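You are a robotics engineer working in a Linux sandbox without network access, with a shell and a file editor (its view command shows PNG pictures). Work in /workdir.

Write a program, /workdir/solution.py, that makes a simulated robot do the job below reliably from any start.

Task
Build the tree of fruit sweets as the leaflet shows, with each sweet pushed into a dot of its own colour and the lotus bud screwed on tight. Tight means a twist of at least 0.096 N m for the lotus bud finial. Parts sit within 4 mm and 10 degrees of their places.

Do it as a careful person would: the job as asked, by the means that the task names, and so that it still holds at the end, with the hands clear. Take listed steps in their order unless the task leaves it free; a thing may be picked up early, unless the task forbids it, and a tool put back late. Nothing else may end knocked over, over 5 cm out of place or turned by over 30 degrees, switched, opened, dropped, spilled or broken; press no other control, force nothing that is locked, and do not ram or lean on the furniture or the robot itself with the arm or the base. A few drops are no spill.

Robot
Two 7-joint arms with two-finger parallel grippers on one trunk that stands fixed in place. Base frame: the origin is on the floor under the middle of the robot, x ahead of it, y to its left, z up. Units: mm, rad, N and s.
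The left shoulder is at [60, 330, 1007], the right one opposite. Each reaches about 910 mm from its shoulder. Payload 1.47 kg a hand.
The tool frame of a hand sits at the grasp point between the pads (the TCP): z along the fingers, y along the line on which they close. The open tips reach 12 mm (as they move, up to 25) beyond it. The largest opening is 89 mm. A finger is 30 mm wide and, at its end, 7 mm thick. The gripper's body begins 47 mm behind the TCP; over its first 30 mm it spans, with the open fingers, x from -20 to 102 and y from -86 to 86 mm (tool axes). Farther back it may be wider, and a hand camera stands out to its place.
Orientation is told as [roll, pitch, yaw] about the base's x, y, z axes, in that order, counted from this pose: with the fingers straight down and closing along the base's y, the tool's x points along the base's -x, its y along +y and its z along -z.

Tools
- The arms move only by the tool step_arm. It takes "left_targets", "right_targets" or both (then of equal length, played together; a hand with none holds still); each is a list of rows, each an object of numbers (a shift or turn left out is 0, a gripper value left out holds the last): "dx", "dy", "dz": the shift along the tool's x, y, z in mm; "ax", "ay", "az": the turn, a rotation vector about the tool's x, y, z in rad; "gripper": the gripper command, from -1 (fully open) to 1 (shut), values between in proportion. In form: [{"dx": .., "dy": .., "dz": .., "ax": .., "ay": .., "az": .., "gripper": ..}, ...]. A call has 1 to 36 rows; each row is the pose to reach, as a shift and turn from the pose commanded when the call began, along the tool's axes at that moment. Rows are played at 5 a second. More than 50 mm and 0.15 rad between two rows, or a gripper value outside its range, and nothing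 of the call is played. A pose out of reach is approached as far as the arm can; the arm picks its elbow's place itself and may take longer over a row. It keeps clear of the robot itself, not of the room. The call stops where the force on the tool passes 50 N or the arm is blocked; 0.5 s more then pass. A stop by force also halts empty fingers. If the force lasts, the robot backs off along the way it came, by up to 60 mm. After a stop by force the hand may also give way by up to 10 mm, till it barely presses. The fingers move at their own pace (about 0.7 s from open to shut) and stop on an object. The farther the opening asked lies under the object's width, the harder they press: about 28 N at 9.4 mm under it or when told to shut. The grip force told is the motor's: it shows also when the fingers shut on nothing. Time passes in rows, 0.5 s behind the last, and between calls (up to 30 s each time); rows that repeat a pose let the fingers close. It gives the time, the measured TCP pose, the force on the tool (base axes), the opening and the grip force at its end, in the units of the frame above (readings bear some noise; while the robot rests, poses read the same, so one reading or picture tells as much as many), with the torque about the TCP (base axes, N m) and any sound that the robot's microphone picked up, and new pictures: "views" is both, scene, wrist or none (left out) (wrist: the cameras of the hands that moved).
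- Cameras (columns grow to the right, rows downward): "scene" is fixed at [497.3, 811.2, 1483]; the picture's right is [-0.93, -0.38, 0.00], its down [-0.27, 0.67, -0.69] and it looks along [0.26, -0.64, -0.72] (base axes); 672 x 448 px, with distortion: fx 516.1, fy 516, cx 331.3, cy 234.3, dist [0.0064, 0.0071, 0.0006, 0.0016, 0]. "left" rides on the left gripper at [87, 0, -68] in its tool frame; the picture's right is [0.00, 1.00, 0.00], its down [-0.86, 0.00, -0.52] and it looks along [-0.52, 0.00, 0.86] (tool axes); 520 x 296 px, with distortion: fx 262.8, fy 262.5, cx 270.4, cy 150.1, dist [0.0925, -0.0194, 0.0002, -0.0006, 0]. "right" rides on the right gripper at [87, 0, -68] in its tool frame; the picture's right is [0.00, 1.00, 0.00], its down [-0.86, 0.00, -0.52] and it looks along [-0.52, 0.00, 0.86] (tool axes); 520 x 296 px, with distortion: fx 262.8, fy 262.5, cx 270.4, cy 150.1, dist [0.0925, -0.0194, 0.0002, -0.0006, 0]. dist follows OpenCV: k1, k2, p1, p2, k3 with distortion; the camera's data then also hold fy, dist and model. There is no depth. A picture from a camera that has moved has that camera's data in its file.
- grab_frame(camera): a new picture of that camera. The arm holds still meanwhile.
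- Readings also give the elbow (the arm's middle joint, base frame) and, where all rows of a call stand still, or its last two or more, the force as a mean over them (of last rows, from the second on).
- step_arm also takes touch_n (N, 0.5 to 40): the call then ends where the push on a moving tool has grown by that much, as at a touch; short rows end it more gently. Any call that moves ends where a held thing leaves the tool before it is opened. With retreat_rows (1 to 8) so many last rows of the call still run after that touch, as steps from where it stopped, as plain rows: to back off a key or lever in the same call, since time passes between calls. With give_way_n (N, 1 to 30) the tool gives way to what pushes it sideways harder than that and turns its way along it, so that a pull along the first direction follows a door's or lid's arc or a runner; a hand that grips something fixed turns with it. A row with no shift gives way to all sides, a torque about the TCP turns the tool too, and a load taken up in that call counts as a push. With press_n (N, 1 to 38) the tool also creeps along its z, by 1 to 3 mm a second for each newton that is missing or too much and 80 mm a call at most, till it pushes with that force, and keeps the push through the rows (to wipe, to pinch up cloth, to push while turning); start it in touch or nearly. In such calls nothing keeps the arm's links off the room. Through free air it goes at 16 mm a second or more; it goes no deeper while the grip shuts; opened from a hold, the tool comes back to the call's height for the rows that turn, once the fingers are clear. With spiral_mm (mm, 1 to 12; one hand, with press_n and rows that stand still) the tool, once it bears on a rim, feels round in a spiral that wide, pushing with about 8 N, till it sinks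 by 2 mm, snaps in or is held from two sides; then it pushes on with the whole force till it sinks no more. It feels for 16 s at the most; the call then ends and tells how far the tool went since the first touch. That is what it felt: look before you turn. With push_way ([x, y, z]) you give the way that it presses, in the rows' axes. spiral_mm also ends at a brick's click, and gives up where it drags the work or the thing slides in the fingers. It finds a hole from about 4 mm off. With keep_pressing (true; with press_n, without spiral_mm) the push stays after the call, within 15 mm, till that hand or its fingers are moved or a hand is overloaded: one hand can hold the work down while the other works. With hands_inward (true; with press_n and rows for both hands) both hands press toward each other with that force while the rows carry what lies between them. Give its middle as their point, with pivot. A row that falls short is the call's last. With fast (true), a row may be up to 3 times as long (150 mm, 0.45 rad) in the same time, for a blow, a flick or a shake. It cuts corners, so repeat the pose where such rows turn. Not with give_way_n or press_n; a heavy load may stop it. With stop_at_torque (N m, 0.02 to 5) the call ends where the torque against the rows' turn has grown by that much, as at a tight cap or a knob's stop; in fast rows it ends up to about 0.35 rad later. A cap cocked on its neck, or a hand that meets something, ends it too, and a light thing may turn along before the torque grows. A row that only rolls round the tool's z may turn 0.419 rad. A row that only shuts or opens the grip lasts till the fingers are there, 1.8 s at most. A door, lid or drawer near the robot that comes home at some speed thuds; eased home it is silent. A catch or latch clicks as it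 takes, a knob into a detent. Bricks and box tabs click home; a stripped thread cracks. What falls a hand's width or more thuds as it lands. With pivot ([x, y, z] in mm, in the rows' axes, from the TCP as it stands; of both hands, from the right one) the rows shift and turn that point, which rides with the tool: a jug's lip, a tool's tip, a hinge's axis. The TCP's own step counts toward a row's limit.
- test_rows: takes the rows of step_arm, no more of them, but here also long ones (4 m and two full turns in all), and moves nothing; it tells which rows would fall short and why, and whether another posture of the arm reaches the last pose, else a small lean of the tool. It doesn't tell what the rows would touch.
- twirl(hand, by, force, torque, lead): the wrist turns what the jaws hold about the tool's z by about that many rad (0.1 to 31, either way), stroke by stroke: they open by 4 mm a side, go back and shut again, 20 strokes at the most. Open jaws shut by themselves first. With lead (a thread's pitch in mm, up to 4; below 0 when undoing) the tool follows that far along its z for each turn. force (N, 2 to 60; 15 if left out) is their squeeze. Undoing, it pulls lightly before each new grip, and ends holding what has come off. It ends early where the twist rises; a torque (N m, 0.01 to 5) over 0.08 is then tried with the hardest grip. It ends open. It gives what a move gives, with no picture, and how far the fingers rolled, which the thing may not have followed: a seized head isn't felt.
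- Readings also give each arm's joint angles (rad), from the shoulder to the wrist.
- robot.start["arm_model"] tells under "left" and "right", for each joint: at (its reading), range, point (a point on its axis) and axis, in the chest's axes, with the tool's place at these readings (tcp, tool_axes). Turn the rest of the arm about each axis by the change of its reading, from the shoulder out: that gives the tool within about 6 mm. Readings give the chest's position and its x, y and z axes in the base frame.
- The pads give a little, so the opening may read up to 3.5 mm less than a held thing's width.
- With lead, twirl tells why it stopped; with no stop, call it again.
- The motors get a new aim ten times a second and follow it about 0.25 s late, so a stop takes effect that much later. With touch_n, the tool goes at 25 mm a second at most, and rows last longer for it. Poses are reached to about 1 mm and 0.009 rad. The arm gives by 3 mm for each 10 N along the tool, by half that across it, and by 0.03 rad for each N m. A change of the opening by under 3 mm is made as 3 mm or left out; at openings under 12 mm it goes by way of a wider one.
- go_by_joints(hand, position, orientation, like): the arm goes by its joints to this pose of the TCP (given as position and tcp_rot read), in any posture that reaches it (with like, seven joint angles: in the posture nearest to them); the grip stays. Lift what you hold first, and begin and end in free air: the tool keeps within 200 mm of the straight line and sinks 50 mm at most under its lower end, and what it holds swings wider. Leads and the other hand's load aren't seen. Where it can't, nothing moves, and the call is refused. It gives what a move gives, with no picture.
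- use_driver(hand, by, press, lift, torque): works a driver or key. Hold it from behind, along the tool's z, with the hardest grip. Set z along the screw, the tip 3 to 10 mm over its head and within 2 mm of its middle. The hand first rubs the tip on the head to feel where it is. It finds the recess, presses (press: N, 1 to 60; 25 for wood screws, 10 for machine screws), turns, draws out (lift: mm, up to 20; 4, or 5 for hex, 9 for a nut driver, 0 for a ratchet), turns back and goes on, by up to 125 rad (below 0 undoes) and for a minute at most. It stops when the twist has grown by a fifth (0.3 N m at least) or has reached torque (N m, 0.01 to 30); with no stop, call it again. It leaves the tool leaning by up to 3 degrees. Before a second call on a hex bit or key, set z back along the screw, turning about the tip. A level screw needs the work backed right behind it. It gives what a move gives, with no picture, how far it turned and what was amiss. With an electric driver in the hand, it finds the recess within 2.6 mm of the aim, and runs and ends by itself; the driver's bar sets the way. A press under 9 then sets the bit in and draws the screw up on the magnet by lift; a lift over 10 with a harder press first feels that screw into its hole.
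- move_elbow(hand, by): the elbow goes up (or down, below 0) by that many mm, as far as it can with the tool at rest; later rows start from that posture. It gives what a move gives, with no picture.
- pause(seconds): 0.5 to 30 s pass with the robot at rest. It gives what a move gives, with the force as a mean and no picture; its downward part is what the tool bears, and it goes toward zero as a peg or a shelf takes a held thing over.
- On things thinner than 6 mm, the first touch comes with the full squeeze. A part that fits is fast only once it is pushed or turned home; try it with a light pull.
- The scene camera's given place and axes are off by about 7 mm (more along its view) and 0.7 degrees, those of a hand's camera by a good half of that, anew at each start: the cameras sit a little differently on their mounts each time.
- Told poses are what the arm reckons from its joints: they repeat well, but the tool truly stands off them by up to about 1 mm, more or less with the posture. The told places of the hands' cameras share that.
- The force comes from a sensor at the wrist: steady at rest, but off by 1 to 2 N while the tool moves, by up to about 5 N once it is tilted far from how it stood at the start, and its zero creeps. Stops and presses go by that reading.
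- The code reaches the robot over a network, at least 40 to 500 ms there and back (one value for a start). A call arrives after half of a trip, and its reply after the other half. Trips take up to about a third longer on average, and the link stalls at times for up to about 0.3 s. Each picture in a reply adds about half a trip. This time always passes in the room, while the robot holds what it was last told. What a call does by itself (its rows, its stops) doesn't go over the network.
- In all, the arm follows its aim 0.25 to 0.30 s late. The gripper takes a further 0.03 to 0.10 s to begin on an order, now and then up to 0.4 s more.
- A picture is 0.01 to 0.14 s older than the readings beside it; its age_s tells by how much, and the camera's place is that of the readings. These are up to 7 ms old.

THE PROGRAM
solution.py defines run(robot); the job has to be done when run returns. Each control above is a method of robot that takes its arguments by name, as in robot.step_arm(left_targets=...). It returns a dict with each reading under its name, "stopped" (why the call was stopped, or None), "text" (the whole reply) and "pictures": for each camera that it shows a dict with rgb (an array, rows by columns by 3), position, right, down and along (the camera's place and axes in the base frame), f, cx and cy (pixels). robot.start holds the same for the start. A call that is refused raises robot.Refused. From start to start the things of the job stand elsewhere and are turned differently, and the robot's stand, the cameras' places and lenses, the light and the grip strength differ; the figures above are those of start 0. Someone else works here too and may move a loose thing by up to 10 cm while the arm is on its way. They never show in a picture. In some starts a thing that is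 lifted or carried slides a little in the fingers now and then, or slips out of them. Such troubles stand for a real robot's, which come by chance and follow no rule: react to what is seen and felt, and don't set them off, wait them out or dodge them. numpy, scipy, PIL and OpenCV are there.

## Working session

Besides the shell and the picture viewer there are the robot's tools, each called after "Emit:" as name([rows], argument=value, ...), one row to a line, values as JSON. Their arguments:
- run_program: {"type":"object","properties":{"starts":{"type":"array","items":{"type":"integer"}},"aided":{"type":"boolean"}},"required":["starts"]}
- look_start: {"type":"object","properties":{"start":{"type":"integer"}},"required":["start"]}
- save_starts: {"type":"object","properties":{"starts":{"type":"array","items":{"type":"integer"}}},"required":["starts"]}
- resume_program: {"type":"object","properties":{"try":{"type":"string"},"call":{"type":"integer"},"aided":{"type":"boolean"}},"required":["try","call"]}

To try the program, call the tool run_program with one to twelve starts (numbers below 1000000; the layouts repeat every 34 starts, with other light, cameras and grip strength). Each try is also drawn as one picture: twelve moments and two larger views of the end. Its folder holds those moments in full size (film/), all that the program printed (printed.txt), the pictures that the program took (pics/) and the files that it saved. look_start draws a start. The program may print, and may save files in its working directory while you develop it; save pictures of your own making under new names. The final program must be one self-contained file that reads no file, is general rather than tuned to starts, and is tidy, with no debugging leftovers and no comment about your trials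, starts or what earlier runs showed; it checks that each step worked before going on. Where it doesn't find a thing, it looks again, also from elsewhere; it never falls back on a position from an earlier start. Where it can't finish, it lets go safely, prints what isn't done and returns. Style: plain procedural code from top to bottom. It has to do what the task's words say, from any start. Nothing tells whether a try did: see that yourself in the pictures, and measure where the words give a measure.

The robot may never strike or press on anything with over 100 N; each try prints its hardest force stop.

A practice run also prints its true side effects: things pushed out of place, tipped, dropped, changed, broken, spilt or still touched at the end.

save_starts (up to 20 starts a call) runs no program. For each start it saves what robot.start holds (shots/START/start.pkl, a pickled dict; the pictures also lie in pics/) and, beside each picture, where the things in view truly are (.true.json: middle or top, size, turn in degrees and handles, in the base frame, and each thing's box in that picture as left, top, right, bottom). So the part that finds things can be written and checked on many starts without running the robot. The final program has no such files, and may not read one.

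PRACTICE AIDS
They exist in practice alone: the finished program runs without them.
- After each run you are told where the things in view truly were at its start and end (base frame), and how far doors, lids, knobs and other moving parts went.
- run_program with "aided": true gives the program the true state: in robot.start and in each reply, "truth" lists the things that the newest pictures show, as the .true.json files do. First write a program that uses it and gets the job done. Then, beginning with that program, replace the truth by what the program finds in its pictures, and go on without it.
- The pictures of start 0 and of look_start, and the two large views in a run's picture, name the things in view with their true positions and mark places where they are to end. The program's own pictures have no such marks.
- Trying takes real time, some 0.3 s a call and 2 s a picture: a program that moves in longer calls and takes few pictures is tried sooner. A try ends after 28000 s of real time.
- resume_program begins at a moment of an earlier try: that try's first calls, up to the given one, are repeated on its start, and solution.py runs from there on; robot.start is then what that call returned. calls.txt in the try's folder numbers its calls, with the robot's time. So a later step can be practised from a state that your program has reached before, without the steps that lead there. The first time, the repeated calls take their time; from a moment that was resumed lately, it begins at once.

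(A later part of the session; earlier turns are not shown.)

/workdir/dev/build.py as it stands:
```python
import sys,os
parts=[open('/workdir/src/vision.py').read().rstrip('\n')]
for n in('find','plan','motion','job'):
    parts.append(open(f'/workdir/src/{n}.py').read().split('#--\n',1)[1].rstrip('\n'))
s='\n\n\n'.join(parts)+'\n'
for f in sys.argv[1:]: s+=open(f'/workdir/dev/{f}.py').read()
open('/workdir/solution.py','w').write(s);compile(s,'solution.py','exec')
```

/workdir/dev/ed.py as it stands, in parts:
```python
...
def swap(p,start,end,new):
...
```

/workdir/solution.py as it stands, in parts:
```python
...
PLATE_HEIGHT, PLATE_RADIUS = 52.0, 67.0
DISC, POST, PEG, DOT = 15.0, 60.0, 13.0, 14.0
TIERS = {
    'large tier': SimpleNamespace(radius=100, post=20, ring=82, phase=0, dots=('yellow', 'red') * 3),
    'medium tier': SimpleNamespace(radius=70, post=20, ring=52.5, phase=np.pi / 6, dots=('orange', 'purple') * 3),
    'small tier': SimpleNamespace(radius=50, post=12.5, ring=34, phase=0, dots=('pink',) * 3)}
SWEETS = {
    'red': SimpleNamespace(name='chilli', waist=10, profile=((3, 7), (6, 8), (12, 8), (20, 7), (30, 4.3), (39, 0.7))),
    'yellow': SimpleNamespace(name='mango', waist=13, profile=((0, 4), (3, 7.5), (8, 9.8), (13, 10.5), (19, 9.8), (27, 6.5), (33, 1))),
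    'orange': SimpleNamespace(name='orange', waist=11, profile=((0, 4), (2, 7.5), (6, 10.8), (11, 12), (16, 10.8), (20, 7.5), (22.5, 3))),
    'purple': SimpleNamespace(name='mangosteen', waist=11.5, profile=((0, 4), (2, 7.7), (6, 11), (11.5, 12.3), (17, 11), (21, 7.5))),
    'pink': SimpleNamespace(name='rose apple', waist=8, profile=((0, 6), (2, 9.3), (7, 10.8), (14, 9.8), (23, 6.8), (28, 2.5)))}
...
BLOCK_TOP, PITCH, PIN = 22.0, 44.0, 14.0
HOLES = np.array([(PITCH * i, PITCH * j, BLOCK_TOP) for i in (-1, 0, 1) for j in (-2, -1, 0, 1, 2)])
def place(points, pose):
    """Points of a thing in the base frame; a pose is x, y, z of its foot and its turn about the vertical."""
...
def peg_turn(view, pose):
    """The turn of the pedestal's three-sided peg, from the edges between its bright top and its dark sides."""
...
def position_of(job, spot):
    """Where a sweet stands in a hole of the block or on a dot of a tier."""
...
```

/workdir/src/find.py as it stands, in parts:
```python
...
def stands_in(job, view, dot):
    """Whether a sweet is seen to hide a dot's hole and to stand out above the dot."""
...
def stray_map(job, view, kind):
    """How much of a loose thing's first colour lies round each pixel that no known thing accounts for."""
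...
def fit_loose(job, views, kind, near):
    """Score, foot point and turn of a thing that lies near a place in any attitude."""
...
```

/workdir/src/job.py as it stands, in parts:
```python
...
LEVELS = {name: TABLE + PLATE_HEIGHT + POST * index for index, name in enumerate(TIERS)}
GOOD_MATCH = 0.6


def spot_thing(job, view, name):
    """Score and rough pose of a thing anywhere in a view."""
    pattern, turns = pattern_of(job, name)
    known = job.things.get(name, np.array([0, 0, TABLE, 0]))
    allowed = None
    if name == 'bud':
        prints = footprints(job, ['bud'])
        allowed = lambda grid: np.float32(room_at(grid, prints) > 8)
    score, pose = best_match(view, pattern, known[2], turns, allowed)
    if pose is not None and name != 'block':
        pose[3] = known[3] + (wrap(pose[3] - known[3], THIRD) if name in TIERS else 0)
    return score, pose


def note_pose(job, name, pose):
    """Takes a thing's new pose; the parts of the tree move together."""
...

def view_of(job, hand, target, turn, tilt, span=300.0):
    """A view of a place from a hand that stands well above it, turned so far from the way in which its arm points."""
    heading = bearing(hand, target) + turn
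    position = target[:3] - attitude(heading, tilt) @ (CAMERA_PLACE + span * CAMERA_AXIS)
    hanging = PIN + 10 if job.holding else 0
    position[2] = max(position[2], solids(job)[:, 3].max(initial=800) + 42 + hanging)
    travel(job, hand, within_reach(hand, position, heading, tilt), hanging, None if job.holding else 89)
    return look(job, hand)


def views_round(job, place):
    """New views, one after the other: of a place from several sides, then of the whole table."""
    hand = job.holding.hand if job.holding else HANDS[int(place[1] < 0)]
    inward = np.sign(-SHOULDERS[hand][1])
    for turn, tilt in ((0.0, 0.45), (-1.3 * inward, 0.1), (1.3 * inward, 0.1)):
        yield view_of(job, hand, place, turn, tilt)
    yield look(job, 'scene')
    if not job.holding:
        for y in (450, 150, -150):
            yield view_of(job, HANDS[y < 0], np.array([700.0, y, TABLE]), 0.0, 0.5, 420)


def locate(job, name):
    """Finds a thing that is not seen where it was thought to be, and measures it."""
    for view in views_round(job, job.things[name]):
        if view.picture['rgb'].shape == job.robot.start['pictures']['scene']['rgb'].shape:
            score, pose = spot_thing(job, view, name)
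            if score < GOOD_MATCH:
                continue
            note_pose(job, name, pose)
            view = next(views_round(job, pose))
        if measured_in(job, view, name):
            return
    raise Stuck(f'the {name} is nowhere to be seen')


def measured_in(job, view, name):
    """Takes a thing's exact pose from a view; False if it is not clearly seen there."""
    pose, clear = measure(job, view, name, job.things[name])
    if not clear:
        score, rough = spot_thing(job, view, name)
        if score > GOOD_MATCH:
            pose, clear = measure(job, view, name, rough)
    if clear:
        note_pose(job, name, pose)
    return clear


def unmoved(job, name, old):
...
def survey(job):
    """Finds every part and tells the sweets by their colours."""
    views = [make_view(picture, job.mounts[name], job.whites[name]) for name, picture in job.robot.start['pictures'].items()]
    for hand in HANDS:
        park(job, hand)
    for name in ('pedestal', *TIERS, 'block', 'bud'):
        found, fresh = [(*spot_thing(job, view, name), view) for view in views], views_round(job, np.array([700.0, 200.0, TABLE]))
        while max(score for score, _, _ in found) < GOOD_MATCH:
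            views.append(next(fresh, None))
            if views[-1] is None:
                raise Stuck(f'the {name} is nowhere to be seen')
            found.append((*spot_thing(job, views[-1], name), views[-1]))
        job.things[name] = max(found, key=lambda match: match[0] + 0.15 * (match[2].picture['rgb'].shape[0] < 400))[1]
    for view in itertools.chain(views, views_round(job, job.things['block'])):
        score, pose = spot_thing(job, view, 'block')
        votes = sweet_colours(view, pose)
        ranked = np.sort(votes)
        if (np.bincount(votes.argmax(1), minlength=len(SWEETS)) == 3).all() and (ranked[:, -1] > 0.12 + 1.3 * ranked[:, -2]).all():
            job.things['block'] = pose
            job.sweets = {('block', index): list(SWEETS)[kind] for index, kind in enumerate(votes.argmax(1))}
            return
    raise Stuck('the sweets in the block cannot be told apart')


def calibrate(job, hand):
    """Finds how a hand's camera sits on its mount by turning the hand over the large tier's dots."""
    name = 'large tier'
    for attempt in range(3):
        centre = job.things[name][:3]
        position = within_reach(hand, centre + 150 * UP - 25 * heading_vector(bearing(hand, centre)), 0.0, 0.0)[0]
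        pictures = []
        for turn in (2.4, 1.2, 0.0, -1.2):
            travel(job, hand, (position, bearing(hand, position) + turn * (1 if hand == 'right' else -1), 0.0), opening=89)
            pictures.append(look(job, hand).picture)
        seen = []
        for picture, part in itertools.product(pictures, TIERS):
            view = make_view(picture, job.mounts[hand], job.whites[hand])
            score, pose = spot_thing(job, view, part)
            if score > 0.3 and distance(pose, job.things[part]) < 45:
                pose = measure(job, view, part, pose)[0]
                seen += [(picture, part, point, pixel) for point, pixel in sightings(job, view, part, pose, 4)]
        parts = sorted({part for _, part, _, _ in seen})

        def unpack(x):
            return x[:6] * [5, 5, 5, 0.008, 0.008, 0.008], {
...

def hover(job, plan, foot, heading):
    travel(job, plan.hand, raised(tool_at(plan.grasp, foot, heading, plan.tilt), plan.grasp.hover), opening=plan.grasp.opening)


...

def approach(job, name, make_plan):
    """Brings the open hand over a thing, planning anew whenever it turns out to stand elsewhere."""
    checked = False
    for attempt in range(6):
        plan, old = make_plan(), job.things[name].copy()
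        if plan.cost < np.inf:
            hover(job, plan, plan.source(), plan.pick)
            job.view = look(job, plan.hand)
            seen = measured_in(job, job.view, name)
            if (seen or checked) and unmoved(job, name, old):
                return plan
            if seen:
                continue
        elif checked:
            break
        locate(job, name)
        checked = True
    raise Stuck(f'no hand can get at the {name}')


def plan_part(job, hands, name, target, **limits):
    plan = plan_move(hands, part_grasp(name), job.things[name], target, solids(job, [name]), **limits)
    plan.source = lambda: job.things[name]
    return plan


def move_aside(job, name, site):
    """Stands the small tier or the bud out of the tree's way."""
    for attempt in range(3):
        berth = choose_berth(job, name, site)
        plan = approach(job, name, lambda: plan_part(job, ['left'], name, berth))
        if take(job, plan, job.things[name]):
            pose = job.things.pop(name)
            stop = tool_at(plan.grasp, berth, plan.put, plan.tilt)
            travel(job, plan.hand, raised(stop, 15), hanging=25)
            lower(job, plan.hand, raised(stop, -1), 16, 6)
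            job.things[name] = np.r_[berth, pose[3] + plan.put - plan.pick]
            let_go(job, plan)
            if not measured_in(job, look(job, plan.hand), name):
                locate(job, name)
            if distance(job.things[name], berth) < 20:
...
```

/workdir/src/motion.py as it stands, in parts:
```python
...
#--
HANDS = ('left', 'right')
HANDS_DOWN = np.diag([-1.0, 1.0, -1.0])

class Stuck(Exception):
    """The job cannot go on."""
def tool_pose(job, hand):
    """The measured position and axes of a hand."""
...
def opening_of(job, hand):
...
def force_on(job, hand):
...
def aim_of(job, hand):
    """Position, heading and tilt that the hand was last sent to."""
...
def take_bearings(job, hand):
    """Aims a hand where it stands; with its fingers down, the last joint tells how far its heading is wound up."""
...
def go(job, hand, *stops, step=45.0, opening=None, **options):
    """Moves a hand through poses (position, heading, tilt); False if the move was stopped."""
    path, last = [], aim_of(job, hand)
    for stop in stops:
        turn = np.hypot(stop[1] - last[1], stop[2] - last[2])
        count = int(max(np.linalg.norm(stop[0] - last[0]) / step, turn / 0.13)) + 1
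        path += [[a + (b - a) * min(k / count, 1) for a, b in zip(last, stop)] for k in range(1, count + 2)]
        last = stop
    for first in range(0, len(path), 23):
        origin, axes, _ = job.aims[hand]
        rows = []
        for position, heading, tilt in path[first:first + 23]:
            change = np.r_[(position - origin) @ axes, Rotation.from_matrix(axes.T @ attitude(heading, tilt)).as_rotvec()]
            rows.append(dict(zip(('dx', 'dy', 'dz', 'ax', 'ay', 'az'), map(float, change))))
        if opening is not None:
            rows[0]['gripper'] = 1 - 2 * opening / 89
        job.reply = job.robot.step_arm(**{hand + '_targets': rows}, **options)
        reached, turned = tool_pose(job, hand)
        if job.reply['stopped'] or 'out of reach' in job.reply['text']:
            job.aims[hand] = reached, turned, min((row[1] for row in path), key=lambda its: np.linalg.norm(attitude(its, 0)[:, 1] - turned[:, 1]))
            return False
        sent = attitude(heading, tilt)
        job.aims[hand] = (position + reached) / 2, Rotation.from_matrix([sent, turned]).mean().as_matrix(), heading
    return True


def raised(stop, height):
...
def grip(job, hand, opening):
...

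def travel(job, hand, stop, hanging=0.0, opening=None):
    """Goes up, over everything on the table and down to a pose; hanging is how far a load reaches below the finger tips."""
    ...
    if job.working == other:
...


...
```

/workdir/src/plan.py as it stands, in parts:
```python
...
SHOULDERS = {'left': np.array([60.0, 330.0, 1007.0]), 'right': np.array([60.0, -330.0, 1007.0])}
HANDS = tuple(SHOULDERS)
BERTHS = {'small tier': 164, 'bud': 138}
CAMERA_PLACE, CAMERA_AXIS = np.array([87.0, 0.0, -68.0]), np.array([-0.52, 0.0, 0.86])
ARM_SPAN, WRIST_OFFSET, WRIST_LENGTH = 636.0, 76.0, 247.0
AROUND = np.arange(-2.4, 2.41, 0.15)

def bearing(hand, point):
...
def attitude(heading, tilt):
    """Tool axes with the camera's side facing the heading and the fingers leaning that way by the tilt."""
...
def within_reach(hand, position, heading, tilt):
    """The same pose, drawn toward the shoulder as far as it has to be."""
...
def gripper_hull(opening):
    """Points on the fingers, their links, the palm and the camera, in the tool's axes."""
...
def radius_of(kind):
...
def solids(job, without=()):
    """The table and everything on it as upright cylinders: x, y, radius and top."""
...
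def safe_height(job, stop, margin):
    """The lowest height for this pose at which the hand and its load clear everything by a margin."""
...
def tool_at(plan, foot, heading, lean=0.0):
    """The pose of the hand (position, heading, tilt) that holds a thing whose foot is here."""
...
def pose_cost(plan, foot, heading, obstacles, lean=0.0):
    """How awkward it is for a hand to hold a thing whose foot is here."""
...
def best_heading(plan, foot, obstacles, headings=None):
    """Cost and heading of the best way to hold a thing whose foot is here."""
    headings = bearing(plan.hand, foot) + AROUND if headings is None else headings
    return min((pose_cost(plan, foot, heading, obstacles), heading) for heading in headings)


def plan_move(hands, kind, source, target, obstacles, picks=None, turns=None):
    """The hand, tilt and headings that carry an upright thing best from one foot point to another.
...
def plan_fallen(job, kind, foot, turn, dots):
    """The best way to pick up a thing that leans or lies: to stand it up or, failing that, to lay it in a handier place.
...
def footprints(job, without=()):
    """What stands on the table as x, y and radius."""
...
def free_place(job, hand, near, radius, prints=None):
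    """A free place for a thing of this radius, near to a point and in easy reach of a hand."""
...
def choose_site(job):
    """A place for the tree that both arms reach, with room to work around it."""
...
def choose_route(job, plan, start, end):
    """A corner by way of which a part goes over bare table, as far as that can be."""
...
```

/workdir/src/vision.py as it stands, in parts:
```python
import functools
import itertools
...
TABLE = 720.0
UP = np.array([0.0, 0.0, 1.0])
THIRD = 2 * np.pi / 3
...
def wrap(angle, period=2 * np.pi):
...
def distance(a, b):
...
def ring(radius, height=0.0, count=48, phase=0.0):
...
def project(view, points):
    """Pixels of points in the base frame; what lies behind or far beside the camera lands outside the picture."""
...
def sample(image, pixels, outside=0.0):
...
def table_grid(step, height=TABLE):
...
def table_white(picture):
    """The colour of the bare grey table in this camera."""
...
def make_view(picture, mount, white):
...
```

```bash
cd /workdir; cat > /tmp/e.py <<'E'
import sys; sys.path.insert(0,'dev'); from ed import *
sub('src/plan.py',"AROUND = np.arange(-2.4, 2.41, 0.15)","AROUND = np.array(sorted(np.arange(-2.4, 2.41, 0.15), key=abs))",
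"    return min((pose_cost(plan, foot, heading, obstacles), heading) for heading in headings)",
"    costs = [pose_cost(plan, foot, heading, obstacles) for heading in headings]\n    return min(costs), headings[np.argmin(costs)]")
sub('src/motion.py',"HANDS = ('left', 'right')\n","",
"""        reached, turned = tool_pose(job, hand)
""","""        if job.holding and (opening_of(job, hand) < 4 or 'left the tool' in str(job.reply['stopped'])):
            job.holding = None
        reached, turned = tool_pose(job, hand)
""")
swap('src/motion.py','def travel',None,'''def travel(job, hand, stop, opening=None):
    """Takes an empty hand up, over everything on the table and down to a pose."""
    if job.working not in (None, hand):
        park(job, job.working)
    job.working = hand
    start = aim_of(job, hand)
    lowest = min((gripper_hull(40) @ attitude(*end[1:])[2]).min() for end in (start, stop))
    level = max(max(solids(job)[:, 3].max(), TABLE + 80) + 18 - lowest, min(start[0][2], stop[0][2]))
    corners = [within_reach(hand, *raised(end, level - end[0][2])) for end in (start, stop) if end[0][2] < level - 3]
    if distance(start[0], stop[0]) < 12 and np.hypot(start[1] - stop[1], start[2] - stop[2]) < 0.2:
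        corners = []
    go(job, hand, *corners, stop, opening=opening)


def haul(job, stop):
    """Carries the held thing to a pose, rising only as what lies under its way asks; False if it does not get there."""
    plan = job.holding
    if plan:
        go(job, plan.hand, within_reach(plan.hand, *raised(aim_of(job, plan.hand), PIN + 6)), step=7)
    for attempt in range(2):
        if not job.holding:
            return False
        start, end = np.r_[aim_of(job, plan.hand)], np.r_[stop]
        corner, level, rows = (start + end) / 2, start[2], []
        if plan.kind not in SWEETS:
            corner[:3] = choose_route(job, plan, start[:3], end[:3])
        for first, last in ((start, corner), (corner, end)):
            leg = np.linspace(first, last, 2 + int(max(distance(first, last) / 25, *abs(last - first)[3:] / 0.3)))
            needs = [safe_height(job, (row[:3], *row[3:]), 16) for row in leg]
            for row, need in zip(leg, np.maximum(needs[:-1], needs[1:])):
                if need > level:
                    rows += [(row, level), (row, need + 6)]
                    level = need + 6
            rows.append((last, level))
        go(job, plan.hand, *[within_reach(plan.hand, np.r_[row[:2], height], *row[3:]) for row, height in rows], stop, step=30)
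        if job.holding and np.linalg.norm(tool_pose(job, plan.hand)[0] - stop[0]) < 12:
            return True
    return False


def park(job, hand):
    """Takes a hand back to its own side, out of the other's way, with the elbow up."""
    side = np.sign(SHOULDERS[hand][1])
    rest = SHOULDERS[hand] + [400, 200 * side, 40]
    heading = bearing(hand, rest)
    if job.working == hand:
        travel(job, hand, (rest, np.clip(aim_of(job, hand)[1], heading - 2, heading + 2), 0.0))
    with contextlib.suppress(job.robot.Refused):
        job.reply = job.robot.go_by_joints(hand=hand, position=rest.tolist(), orientation=[0.0, 0.0, wrap(heading + np.pi)],
                                           like=[-side * heading, 0.2, 0.0, 1.6, 0.0, 1.4, 0.0])
    take_bearings(job, hand)
    job.working = None


def view_from(job, name, picture):
    view = make_view(picture, job.mounts[name], job.whites[name])
    view.fixed = name == 'scene'
    return view


def look(job, name):
    return view_from(job, name, job.robot.grab_frame(camera=name)['pictures'][name])


def lower(job, hand, stop, touch, step):
    """Lowers a hand to a pose by feel; gives by how much it stays above it."""
    go(job, hand, stop, step=step, touch_n=touch)
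    return tool_pose(job, hand)[0][2] - stop[0][2]


def hover(job, plan, foot):
    travel(job, plan.hand, raised(tool_at(plan, foot, plan.pick, plan.lean), plan.hover), plan.opening)


def take(job, plan, foot):
    """Lowers the open fingers round a thing and shuts them; if they do not get it, they open and rise again."""
    stop = tool_at(plan, foot, plan.pick, plan.lean)
    if go(job, plan.hand, raised(stop, plan.hover - 22), step=20) and lower(job, plan.hand, stop, 5, 5) < max(2.5, plan.bite - 4):
        grip(job, plan.hand, 0)
        if plan.width - 4.5 < opening_of(job, plan.hand) < plan.opening - 6:
            plan.load = (plan.shape + foot[:3] - stop[0]) @ attitude(*stop[1:])
            job.holding = plan
            return True
    let_go(job, plan)
    return False


def let_go(job, plan):
    job.holding = None
    grip(job, plan.hand, plan.opening)
    go(job, plan.hand, within_reach(plan.hand, *raised(aim_of(job, plan.hand), plan.hover)), step=25)


def set_down(job, plan, berth):
    """Carries the held thing to a place on the table and lets go of it where it touches."""
    stop = tool_at(plan, np.r_[berth[:2], TABLE], plan.put)
    haul(job, raised(stop, plan.hover))
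    for push in range(2):
        position, heading, tilt = aim_of(job, plan.hand)
        if not job.holding or lower(job, plan.hand, (np.r_[position[:2], stop[0][2] - 12], heading, tilt), 5, 3) < 30:
            break
    let_go(job, plan)


def put_away(job):
    """Sets the held thing down on the nearest free place, in the attitude in which it was taken."""
    plan = job.holding
    plan.tilt, plan.lean = plan.tilt - plan.lean, 0.0
    berth = free_place(job, plan.hand, aim_of(job, plan.hand)[0], radius_of(plan.kind) + 30)
    plan.put = best_heading(plan, berth + 5 * UP, solids(job))[1]
    set_down(job, plan, berth)


def search(spacing):
    """Shifts (ahead, aside) and turns that are tried in a widening pattern round a seat."""
    return np.vstack([np.zeros(3), ring(spacing, count=6), ring(2 * spacing, count=12)])


def settle(job, plan, seat, depth, touch, tries):
    """Lowers the held thing until it is home; where it bears on a rim, it tries the places and turns beside it."""
    hand, above = plan.hand, depth + 10
    for ahead, aside, turn in tries:
        stop = tool_at(plan, place(np.array([ahead, aside, 0]), np.r_[seat, plan.put]), plan.put + turn)
        go(job, hand, raised(stop, above), step=15)
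        free, above = force_on(job, hand), depth + 4
        for push in range(3):
            short = lower(job, hand, raised(stop, -5), touch, 2.5) - 5
            if not job.holding or short < -3.5:
                return False
            if short < 2.6 or (push == 2 and short < depth / 2):
                return True
            if short > depth - 3:
                break
            stop = (stop[0] + np.clip(0.3 * (force_on(job, hand) - free) * [1, 1, 0], -1.5, 1.5), *stop[1:])
            go(job, hand, raised(stop, short + 1.5))
        above = max(above, short + 4)
        go(job, hand, raised(aim_of(job, hand), above - short), step=6)
    return False
''')
sub('src/vision.py','import functools','import contextlib\nimport functools')
p='src/job.py'
swap(p,'def view_of','def measured_in','''def view_of(job, hand, target, turn, tilt, span=300.0):
    """A view of a place from a hand that stands well above it, turned so far from the way in which its arm points."""
    heading = bearing(hand, target) + turn
    stop = within_reach(hand, target[:3] - attitude(heading, tilt) @ (CAMERA_PLACE + span * CAMERA_AXIS), heading, tilt)
    for attempt in range(2):
        stop = within_reach(hand, *raised(stop, max(0, safe_height(job, stop, 30) - stop[0][2])))
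    if job.holding:
        haul(job, stop)
    else:
        travel(job, hand, stop, 89)
    return look(job, hand)


def views_round(job, place, span=300.0):
    """New views, one after the other: three of a place from different sides, then of the whole table."""
    hand = job.holding.hand if job.holding else HANDS[int(place[1] < 0)]
    inward = np.sign(-SHOULDERS[hand][1])
    for turn, tilt in ((0.0, 0.45), (-1.3 * inward, 0.1), (1.3 * inward, 0.1)):
        yield view_of(job, hand, place, turn, tilt, span)
    yield look(job, 'scene')
    for y in (550, 300, 50, -200):
        if not job.holding:
            yield view_of(job, HANDS[y < 0], np.array([700.0, y, TABLE]), 0.0, 0.5, 420)


def close_views(job, hand, place):
    """The hand's present view, and then up to three more of a place."""
    return itertools.chain([look(job, hand)], itertools.islice(views_round(job, place), 3))


def locate(job, name):
    """Finds a thing that is not seen where it was thought to be, and measures it."""
    for view in views_round(job, job.things[name]):
        if view.fixed:
            score, pose = spot_thing(job, view, name)
            if score < GOOD_MATCH:
                continue
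            note_pose(job, name, pose)
            view = next(views_round(job, pose))
        if measured_in(job, view, name):
            return
    raise Stuck(f'the {name} is nowhere to be seen')


def find_fallen(job, kind, near):
    """Foot point and turn of a thing that has fallen, from close views of what shows its colour out of place."""
    cells = table_grid(6, 11.0).reshape(-1, 3)
    cells = cells[cells[:, 0] < job.layout[:, 0].max() + 90]
    places = np.vstack([cells[distance(cells, solid) < solid[2]] + solid[3] * UP for solid in solids(job) if solid[2] > 19])
    for view in views_round(job, near):
        strays = stray_map(job, view, kind)
        for attempt in range(2):
            shown = sample(strays, project(view, places)[None])[0]
            if shown.max() < 0.4:
                break
            spot = places[(np.minimum(shown, 0.8) - 0.001 * np.linalg.norm(places - view.origin, axis=1)).argmax()]
            views = list(itertools.islice(views_round(job, spot, 190 + 1.6 * radius_of(kind)), 3))
            score, foot, turn = fit_loose(job, views, kind, spot)
            if score > GOOD_FIT:
                return foot, turn
            places = places[np.linalg.norm(project(view, places) - project(view, spot), axis=1) > 25]
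    raise Stuck(f'the {name_of(kind)} has fallen out of sight')


''')
sub(p,"GOOD_MATCH = 0.6","GOOD_MATCH, GOOD_FIT = 0.6, 0.5",
"def spot_thing(job, view, name):","def name_of(kind):\n    return SWEETS[kind].name if kind in SWEETS else kind\n\n\ndef spot_thing(job, view, name):",
"views = [make_view(picture, job.mounts[name], job.whites[name]) for name","views = [view_from(job, name, picture) for name",
"0.15 * (match[2].picture['rgb'].shape[0] < 400))[1]\n","0.15 * (not match[2].fixed))[1]\n    job.layout = footprints(job)\n",
"bearing(hand, position) + turn * (1 if hand == 'right' else -1), 0.0), opening=89)","bearing(hand, position) - turn * np.sign(SHOULDERS[hand][1]), 0.0), 89)",
"view = make_view(picture, job.mounts[hand], job.whites[hand])","view = view_from(job, hand, picture)")
swap(p,'def hover',None,'''def approach(job, name, make_plan):
    """Brings the open hand over a thing, planning anew whenever it turns out to stand elsewhere."""
    checked = False
    for attempt in range(6):
        plan, old = make_plan(), job.things[name].copy()
        if plan.cost < np.inf:
            hover(job, plan, position_of(job, plan.hole) if name == 'block' else old)
            plan.view = look(job, plan.hand)
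            seen = measured_in(job, plan.view, name)
            if (seen or checked) and unmoved(job, name, old):
                return plan
            if seen:
                continue
        elif checked:
            break
        locate(job, name)
        checked = True
    raise Stuck(f'no hand can get at the {name}')


def plan_part(job, hands, name, target, **limits):
    return plan_move(hands, name, job.things[name], target, solids(job, [name]), **limits)


def confirmed(job, hand, name, pose):
    """Whether a part is seen where it has just been put; only then its place is noted."""
    job.things[name] = pose.copy()
    if any(measured_in(job, view, name) for view in close_views(job, hand, pose)) and distance(job.things[name], pose) < 9:
        return True
    del job.things[name]
    return False


def deliver(job, plan, seat_of, depth, touch, tries):
    """Carries the held thing to its seat on the tree and lowers it home; the hand ends empty either way."""
    top, old = job.tree[-1], job.things[job.tree[-1]].copy()
    arrived = haul(job, raised(tool_at(plan, seat_of(), plan.put), plan.hover))
    if arrived and plan.kind not in TIERS and plan.tilt < 1:
        seen = measured_in(job, look(job, plan.hand), top)
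        if not seen:
            locate(job, top)
        if not (seen and unmoved(job, top, old)):
            arrived = haul(job, raised(tool_at(plan, seat_of(), plan.put), plan.hover))
    home = arrived and settle(job, plan, seat_of(), depth, touch, tries)
    if job.holding and not home:
        put_away(job)
    else:
        let_go(job, plan)
    return home


def plant(job, plan, dot):
    """Pushes the held sweet into a dot and sees whether it stands there."""
    deliver(job, plan, lambda: position_of(job, dot), PIN, 6, search(4.3))
    foot = position_of(job, dot)
    if distance(aim_of(job, plan.hand)[0], foot) < 45 and any(stands_in(job, view, dot) for view in close_views(job, plan.hand, foot)):
        job.sweets[dot] = plan.kind
    return dot in job.sweets


def free_dots(job, name, colours=SWEETS):
    return [(name, index) for index, colour in enumerate(TIERS[name].dots) if colour in colours and (name, index) not in job.sweets]


def note_if_standing(job, kind, foot, turn, dots):
    """Notes a part that stands on the table, or a sweet that stands in a hole."""
    ahead, _, axis = turn.as_matrix().T
    if kind not in SWEETS:
        if axis[2] > (0.995 if kind in TIERS else 0.95) and foot[2] < TABLE + 7:
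            job.things[kind] = np.array([*foot[:2], TABLE, np.arctan2(ahead[1], ahead[0]) * (kind in TIERS)])
        return kind in job.things
    for spot in dots + [('block', index) for index in range(len(HOLES))]:
        if spot not in job.sweets and axis[2] > 0.9 and np.linalg.norm(position_of(job, spot) - foot) < 6:
            job.sweets[spot] = kind
            return True
    return False


def recover(job, plan):
    """Finds a thing that has slipped or would not go home, and stands it up: a part on the table, a sweet in a dot."""
    kind = plan.kind
    dots = free_dots(job, job.tree[-1], [kind]) if kind in SWEETS else []
    for attempt in range(6):
        near = np.r_[aim_of(job, plan.hand)[0][:2], TABLE]
        foot, turn = find_fallen(job, kind, near)
        if note_if_standing(job, kind, foot, turn, dots):
            return
        if dots:
            locate(job, job.tree[-1])
        plan = plan_fallen(job, kind, foot, turn, dots)
        if plan.cost == np.inf:
            raise Stuck(f'no hand can get at the fallen {name_of(kind)}')
        hover(job, plan, plan.source)
        if not take(job, plan, plan.source):
            continue
        if not plan.dot:
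            set_down(job, plan, plan.target)
        elif plant(job, plan, plan.dot):
            return park(job, plan.hand)
    raise Stuck(f'the fallen {name_of(kind)} cannot be stood up')


def move_aside(job, name, site):
    """Stands the small tier or the bud out of the way of the pedestal and of the tree."""
    way = [(*point[:2], PLATE_RADIUS) for point in np.linspace(site, job.things['pedestal'][:3], 8)] + [(*site[:2], 100)]
    berth = free_place(job, 'left', job.things[name], radius_of(name), np.vstack([footprints(job, [name]), way]))
    plan = approach(job, name, lambda: plan_part(job, ['left'], name, berth))
    if take(job, plan, job.things[name]):
        pose = job.things.pop(name)
        set_down(job, plan, berth)
        if not confirmed(job, 'left', name, np.r_[berth, pose[3] + plan.put - plan.pick]):
            recover(job, plan)


def approach_peg(job, site):
    """Brings the open hand over the pedestal's peg, square to one of its sides."""
    def make_plan():
        sides = job.things['pedestal'][3] + np.pi / 6 + np.arange(-6, 7) * np.pi / 3
        return plan_part(job, ['left'], 'pedestal', site, picks=sides, turns=np.zeros(1))

    for attempt in range(4):
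        plan = approach(job, 'pedestal', make_plan)
        pose = job.things['pedestal']
        turn, clear = peg_turn(plan.view, pose)
        if clear < 0.25:
            turn, clear = peg_turn(view_of(job, 'left', pose[:3] + PLATE_HEIGHT * UP, attempt - 1.0, 0.3, 200), pose)
        change = wrap(turn - pose[3], THIRD) * (clear > 0.25)
        pose[3] += change
        if clear > 0.25 and abs(change) < 0.12:
            plan.pick += change
            hover(job, plan, pose)
            return plan
    raise Stuck("the pedestal's peg cannot be made out")


def stand_pedestal(job):
    """Step 1: the pedestal is slid to where both arms can work on it."""
    job.tree = []
    for attempt in range(8):
        site = choose_site(job)
        in_the_way = [name for name, need in BERTHS.items() if distance(site, job.things[name]) < need - 10]
        if in_the_way and attempt < 5:
            move_aside(job, in_the_way[0], site)
            continue
        plan = approach_peg(job, site)
        pose = job.things['pedestal']
        if distance(pose, site) < 14:
            job.tree = ['pedestal']
            return
        if take(job, plan, pose):
            way = pose[:3], choose_route(job, plan, pose[:3], site), site
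            go(job, 'left', *[tool_at(plan, np.r_[foot[:2], TABLE + 2], plan.pick) for foot in way], step=12)
            pose[:2] = (aim_of(job, 'left')[0] - tool_at(plan, np.zeros(3), plan.pick)[0])[:2]
            let_go(job, plan)
    raise Stuck('the pedestal does not get to its place')


def stack_tier(job, name):
    """Steps 2, 4 and 6: a tier goes onto the three-sided peg at the top of the tree."""
    below = job.tree[-1]
    tries = np.insert(search(2), 7, [(0, 0, 0.1), (0, 0, -0.1)], 0)

    def seat_of():
        return np.r_[job.things[below][:2], LEVELS[name]]

    def make_plan():
        turns = wrap(job.things[below][3] - job.things[name][3], THIRD) + np.arange(-3, 4) * THIRD
        return plan_part(job, ['left'] if below == 'pedestal' else HANDS, name, seat_of(), turns=turns)

    for attempt in range(6):
        plan = approach(job, name, make_plan)
        if not take(job, plan, job.things[name]):
            continue
        turn = job.things.pop(name)[3] - plan.pick
        plan.put += wrap(job.things[below][3] - turn - plan.put, THIRD)
        if deliver(job, plan, seat_of, PEG, 14, tries) and confirmed(job, plan.hand, name, np.r_[seat_of(), turn + plan.put]):
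            job.tree.append(name)
            return
        recover(job, plan)
        if below == 'pedestal':
            stand_pedestal(job)
        else:
            locate(job, below)
    raise Stuck(f'the {name} does not go onto its peg')


def plan_sweet(job, dot):
    """The best way to bring any sweet of the dot's colour to it."""
    colour, plans = TIERS[dot[0]].dots[dot[1]], []
    for hole in [spot for spot, its in job.sweets.items() if its == colour and spot[0] == 'block']:
        plans.append(plan_move(HANDS, colour, position_of(job, hole), position_of(job, dot), solids(job, [hole])))
        plans[-1].hole = hole
    return min(plans, key=lambda plan: plan.cost)


def fill_tier(job, name):
    """Steps 3, 5 and 7: a sweet goes into each dot of its colour, last into those that are easiest to get at."""
    for attempt in range(len(TIERS[name].dots) + 8):
        dots = free_dots(job, name)
        if not dots:
            return
        dot = max(dots, key=lambda dot: distance(position_of(job, dot), SHOULDERS['right']))
        plan = approach(job, 'block', lambda: plan_sweet(job, dot))
        if take(job, plan, position_of(job, plan.hole)):
            del job.sweets[plan.hole]
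            if not plant(job, plan, dot):
                recover(job, plan)
    raise Stuck(f'the sweets do not go into the {name}')


def tighten(job, plan, seat):
    """Turns the bud on the stud until it is tight; True if that took the length of its thread."""
    heading, turns, tight = bearing('left', seat), 0.0, False
    travel(job, 'left', (seat + 57 * UP, heading, 0.0), plan.opening)
    go(job, 'left', (seat + 27 * UP, heading, 0.0), step=10)
    grip(job, 'left', 0)
    for attempt in range(14 if abs(opening_of(job, 'left') - plan.width) < 4 else 0):
        grip(job, 'left', 42)
        go(job, 'left', (seat + (27 - min(turns, THREAD_TURNS)) * UP, heading, 0.0), step=10)
        job.reply = job.robot.twirl(hand='left', by=2 * np.pi, force=20, torque=TIGHT, lead=1.0)
        take_bearings(job, 'left')
        turns += abs(job.reply['fingers rolled']) / (2 * np.pi)
        tight = 'torque asked for' in str(job.reply['stopped']) and turns > THREAD_TURNS - 1.5
        if tight:
            break
    let_go(job, plan)
    return tight


def screw_bud(job):
    """Step 8: the bud goes onto the stud and is turned tight."""
    def seat_of():
        return job.things['small tier'][:3] + STUD * UP

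    for attempt in range(6):
        plan = approach(job, 'bud', lambda: plan_part(job, ['left'], 'bud', seat_of()))
        if not take(job, plan, job.things['bud']):
            continue
        del job.things['bud']
        if deliver(job, plan, seat_of, 6, 6, search(2)):
            job.things['bud'] = np.r_[seat_of(), 0]
            if tighten(job, plan, seat_of()):
                job.tree.append('bud')
                return
            del job.things['bud']
        recover(job, plan)
    raise Stuck('the bud does not screw on')


def run(robot):
    job = SimpleNamespace(robot=robot, reply=robot.start, things={}, sweets={}, tree=[], aims={}, holding=None, working=None,
                          mounts={name: np.zeros(6) for name in robot.start['pictures']},
                          whites={name: table_white(picture) for name, picture in robot.start['pictures'].items()})
    for hand in HANDS:
        take_bearings(job, hand)
    try:
        survey(job)
        calibrate(job, 'left')
        stand_pedestal(job)
        for name in TIERS:
            stack_tier(job, name)
            if name == 'large tier':
                calibrate(job, 'right')
            fill_tier(job, name)
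        screw_bud(job)
        print('Done: the tree is built and the bud is tight.')
    except (Stuck, robot.Refused) as trouble:
        missing = [name for name in (*TIERS, 'bud') if name not in job.tree]
        print(f'Not done: {trouble}. Missing from the tree: {", ".join(missing)} and',
              sum(len(free_dots(job, name)) for name in TIERS), 'sweets.')
    with contextlib.suppress(robot.Refused):
        if job.holding:
            put_away(job)
        if job.working:
            park(job, job.working)
''')
sub(p,"GOOD_MATCH, GOOD_FIT = 0.6, 0.5","GOOD_MATCH, GOOD_FIT = 0.6, 0.5\nSTUD, THREAD_TURNS, TIGHT = POST + 6.7, 6.0, 0.15")
E
python /tmp/e.py && python dev/build.py && python -m pyflakes solution.py 2>&1 | head; wc -l solution.py
```

```text
python3.13: No module named pyflakes
1274 solution.py
```

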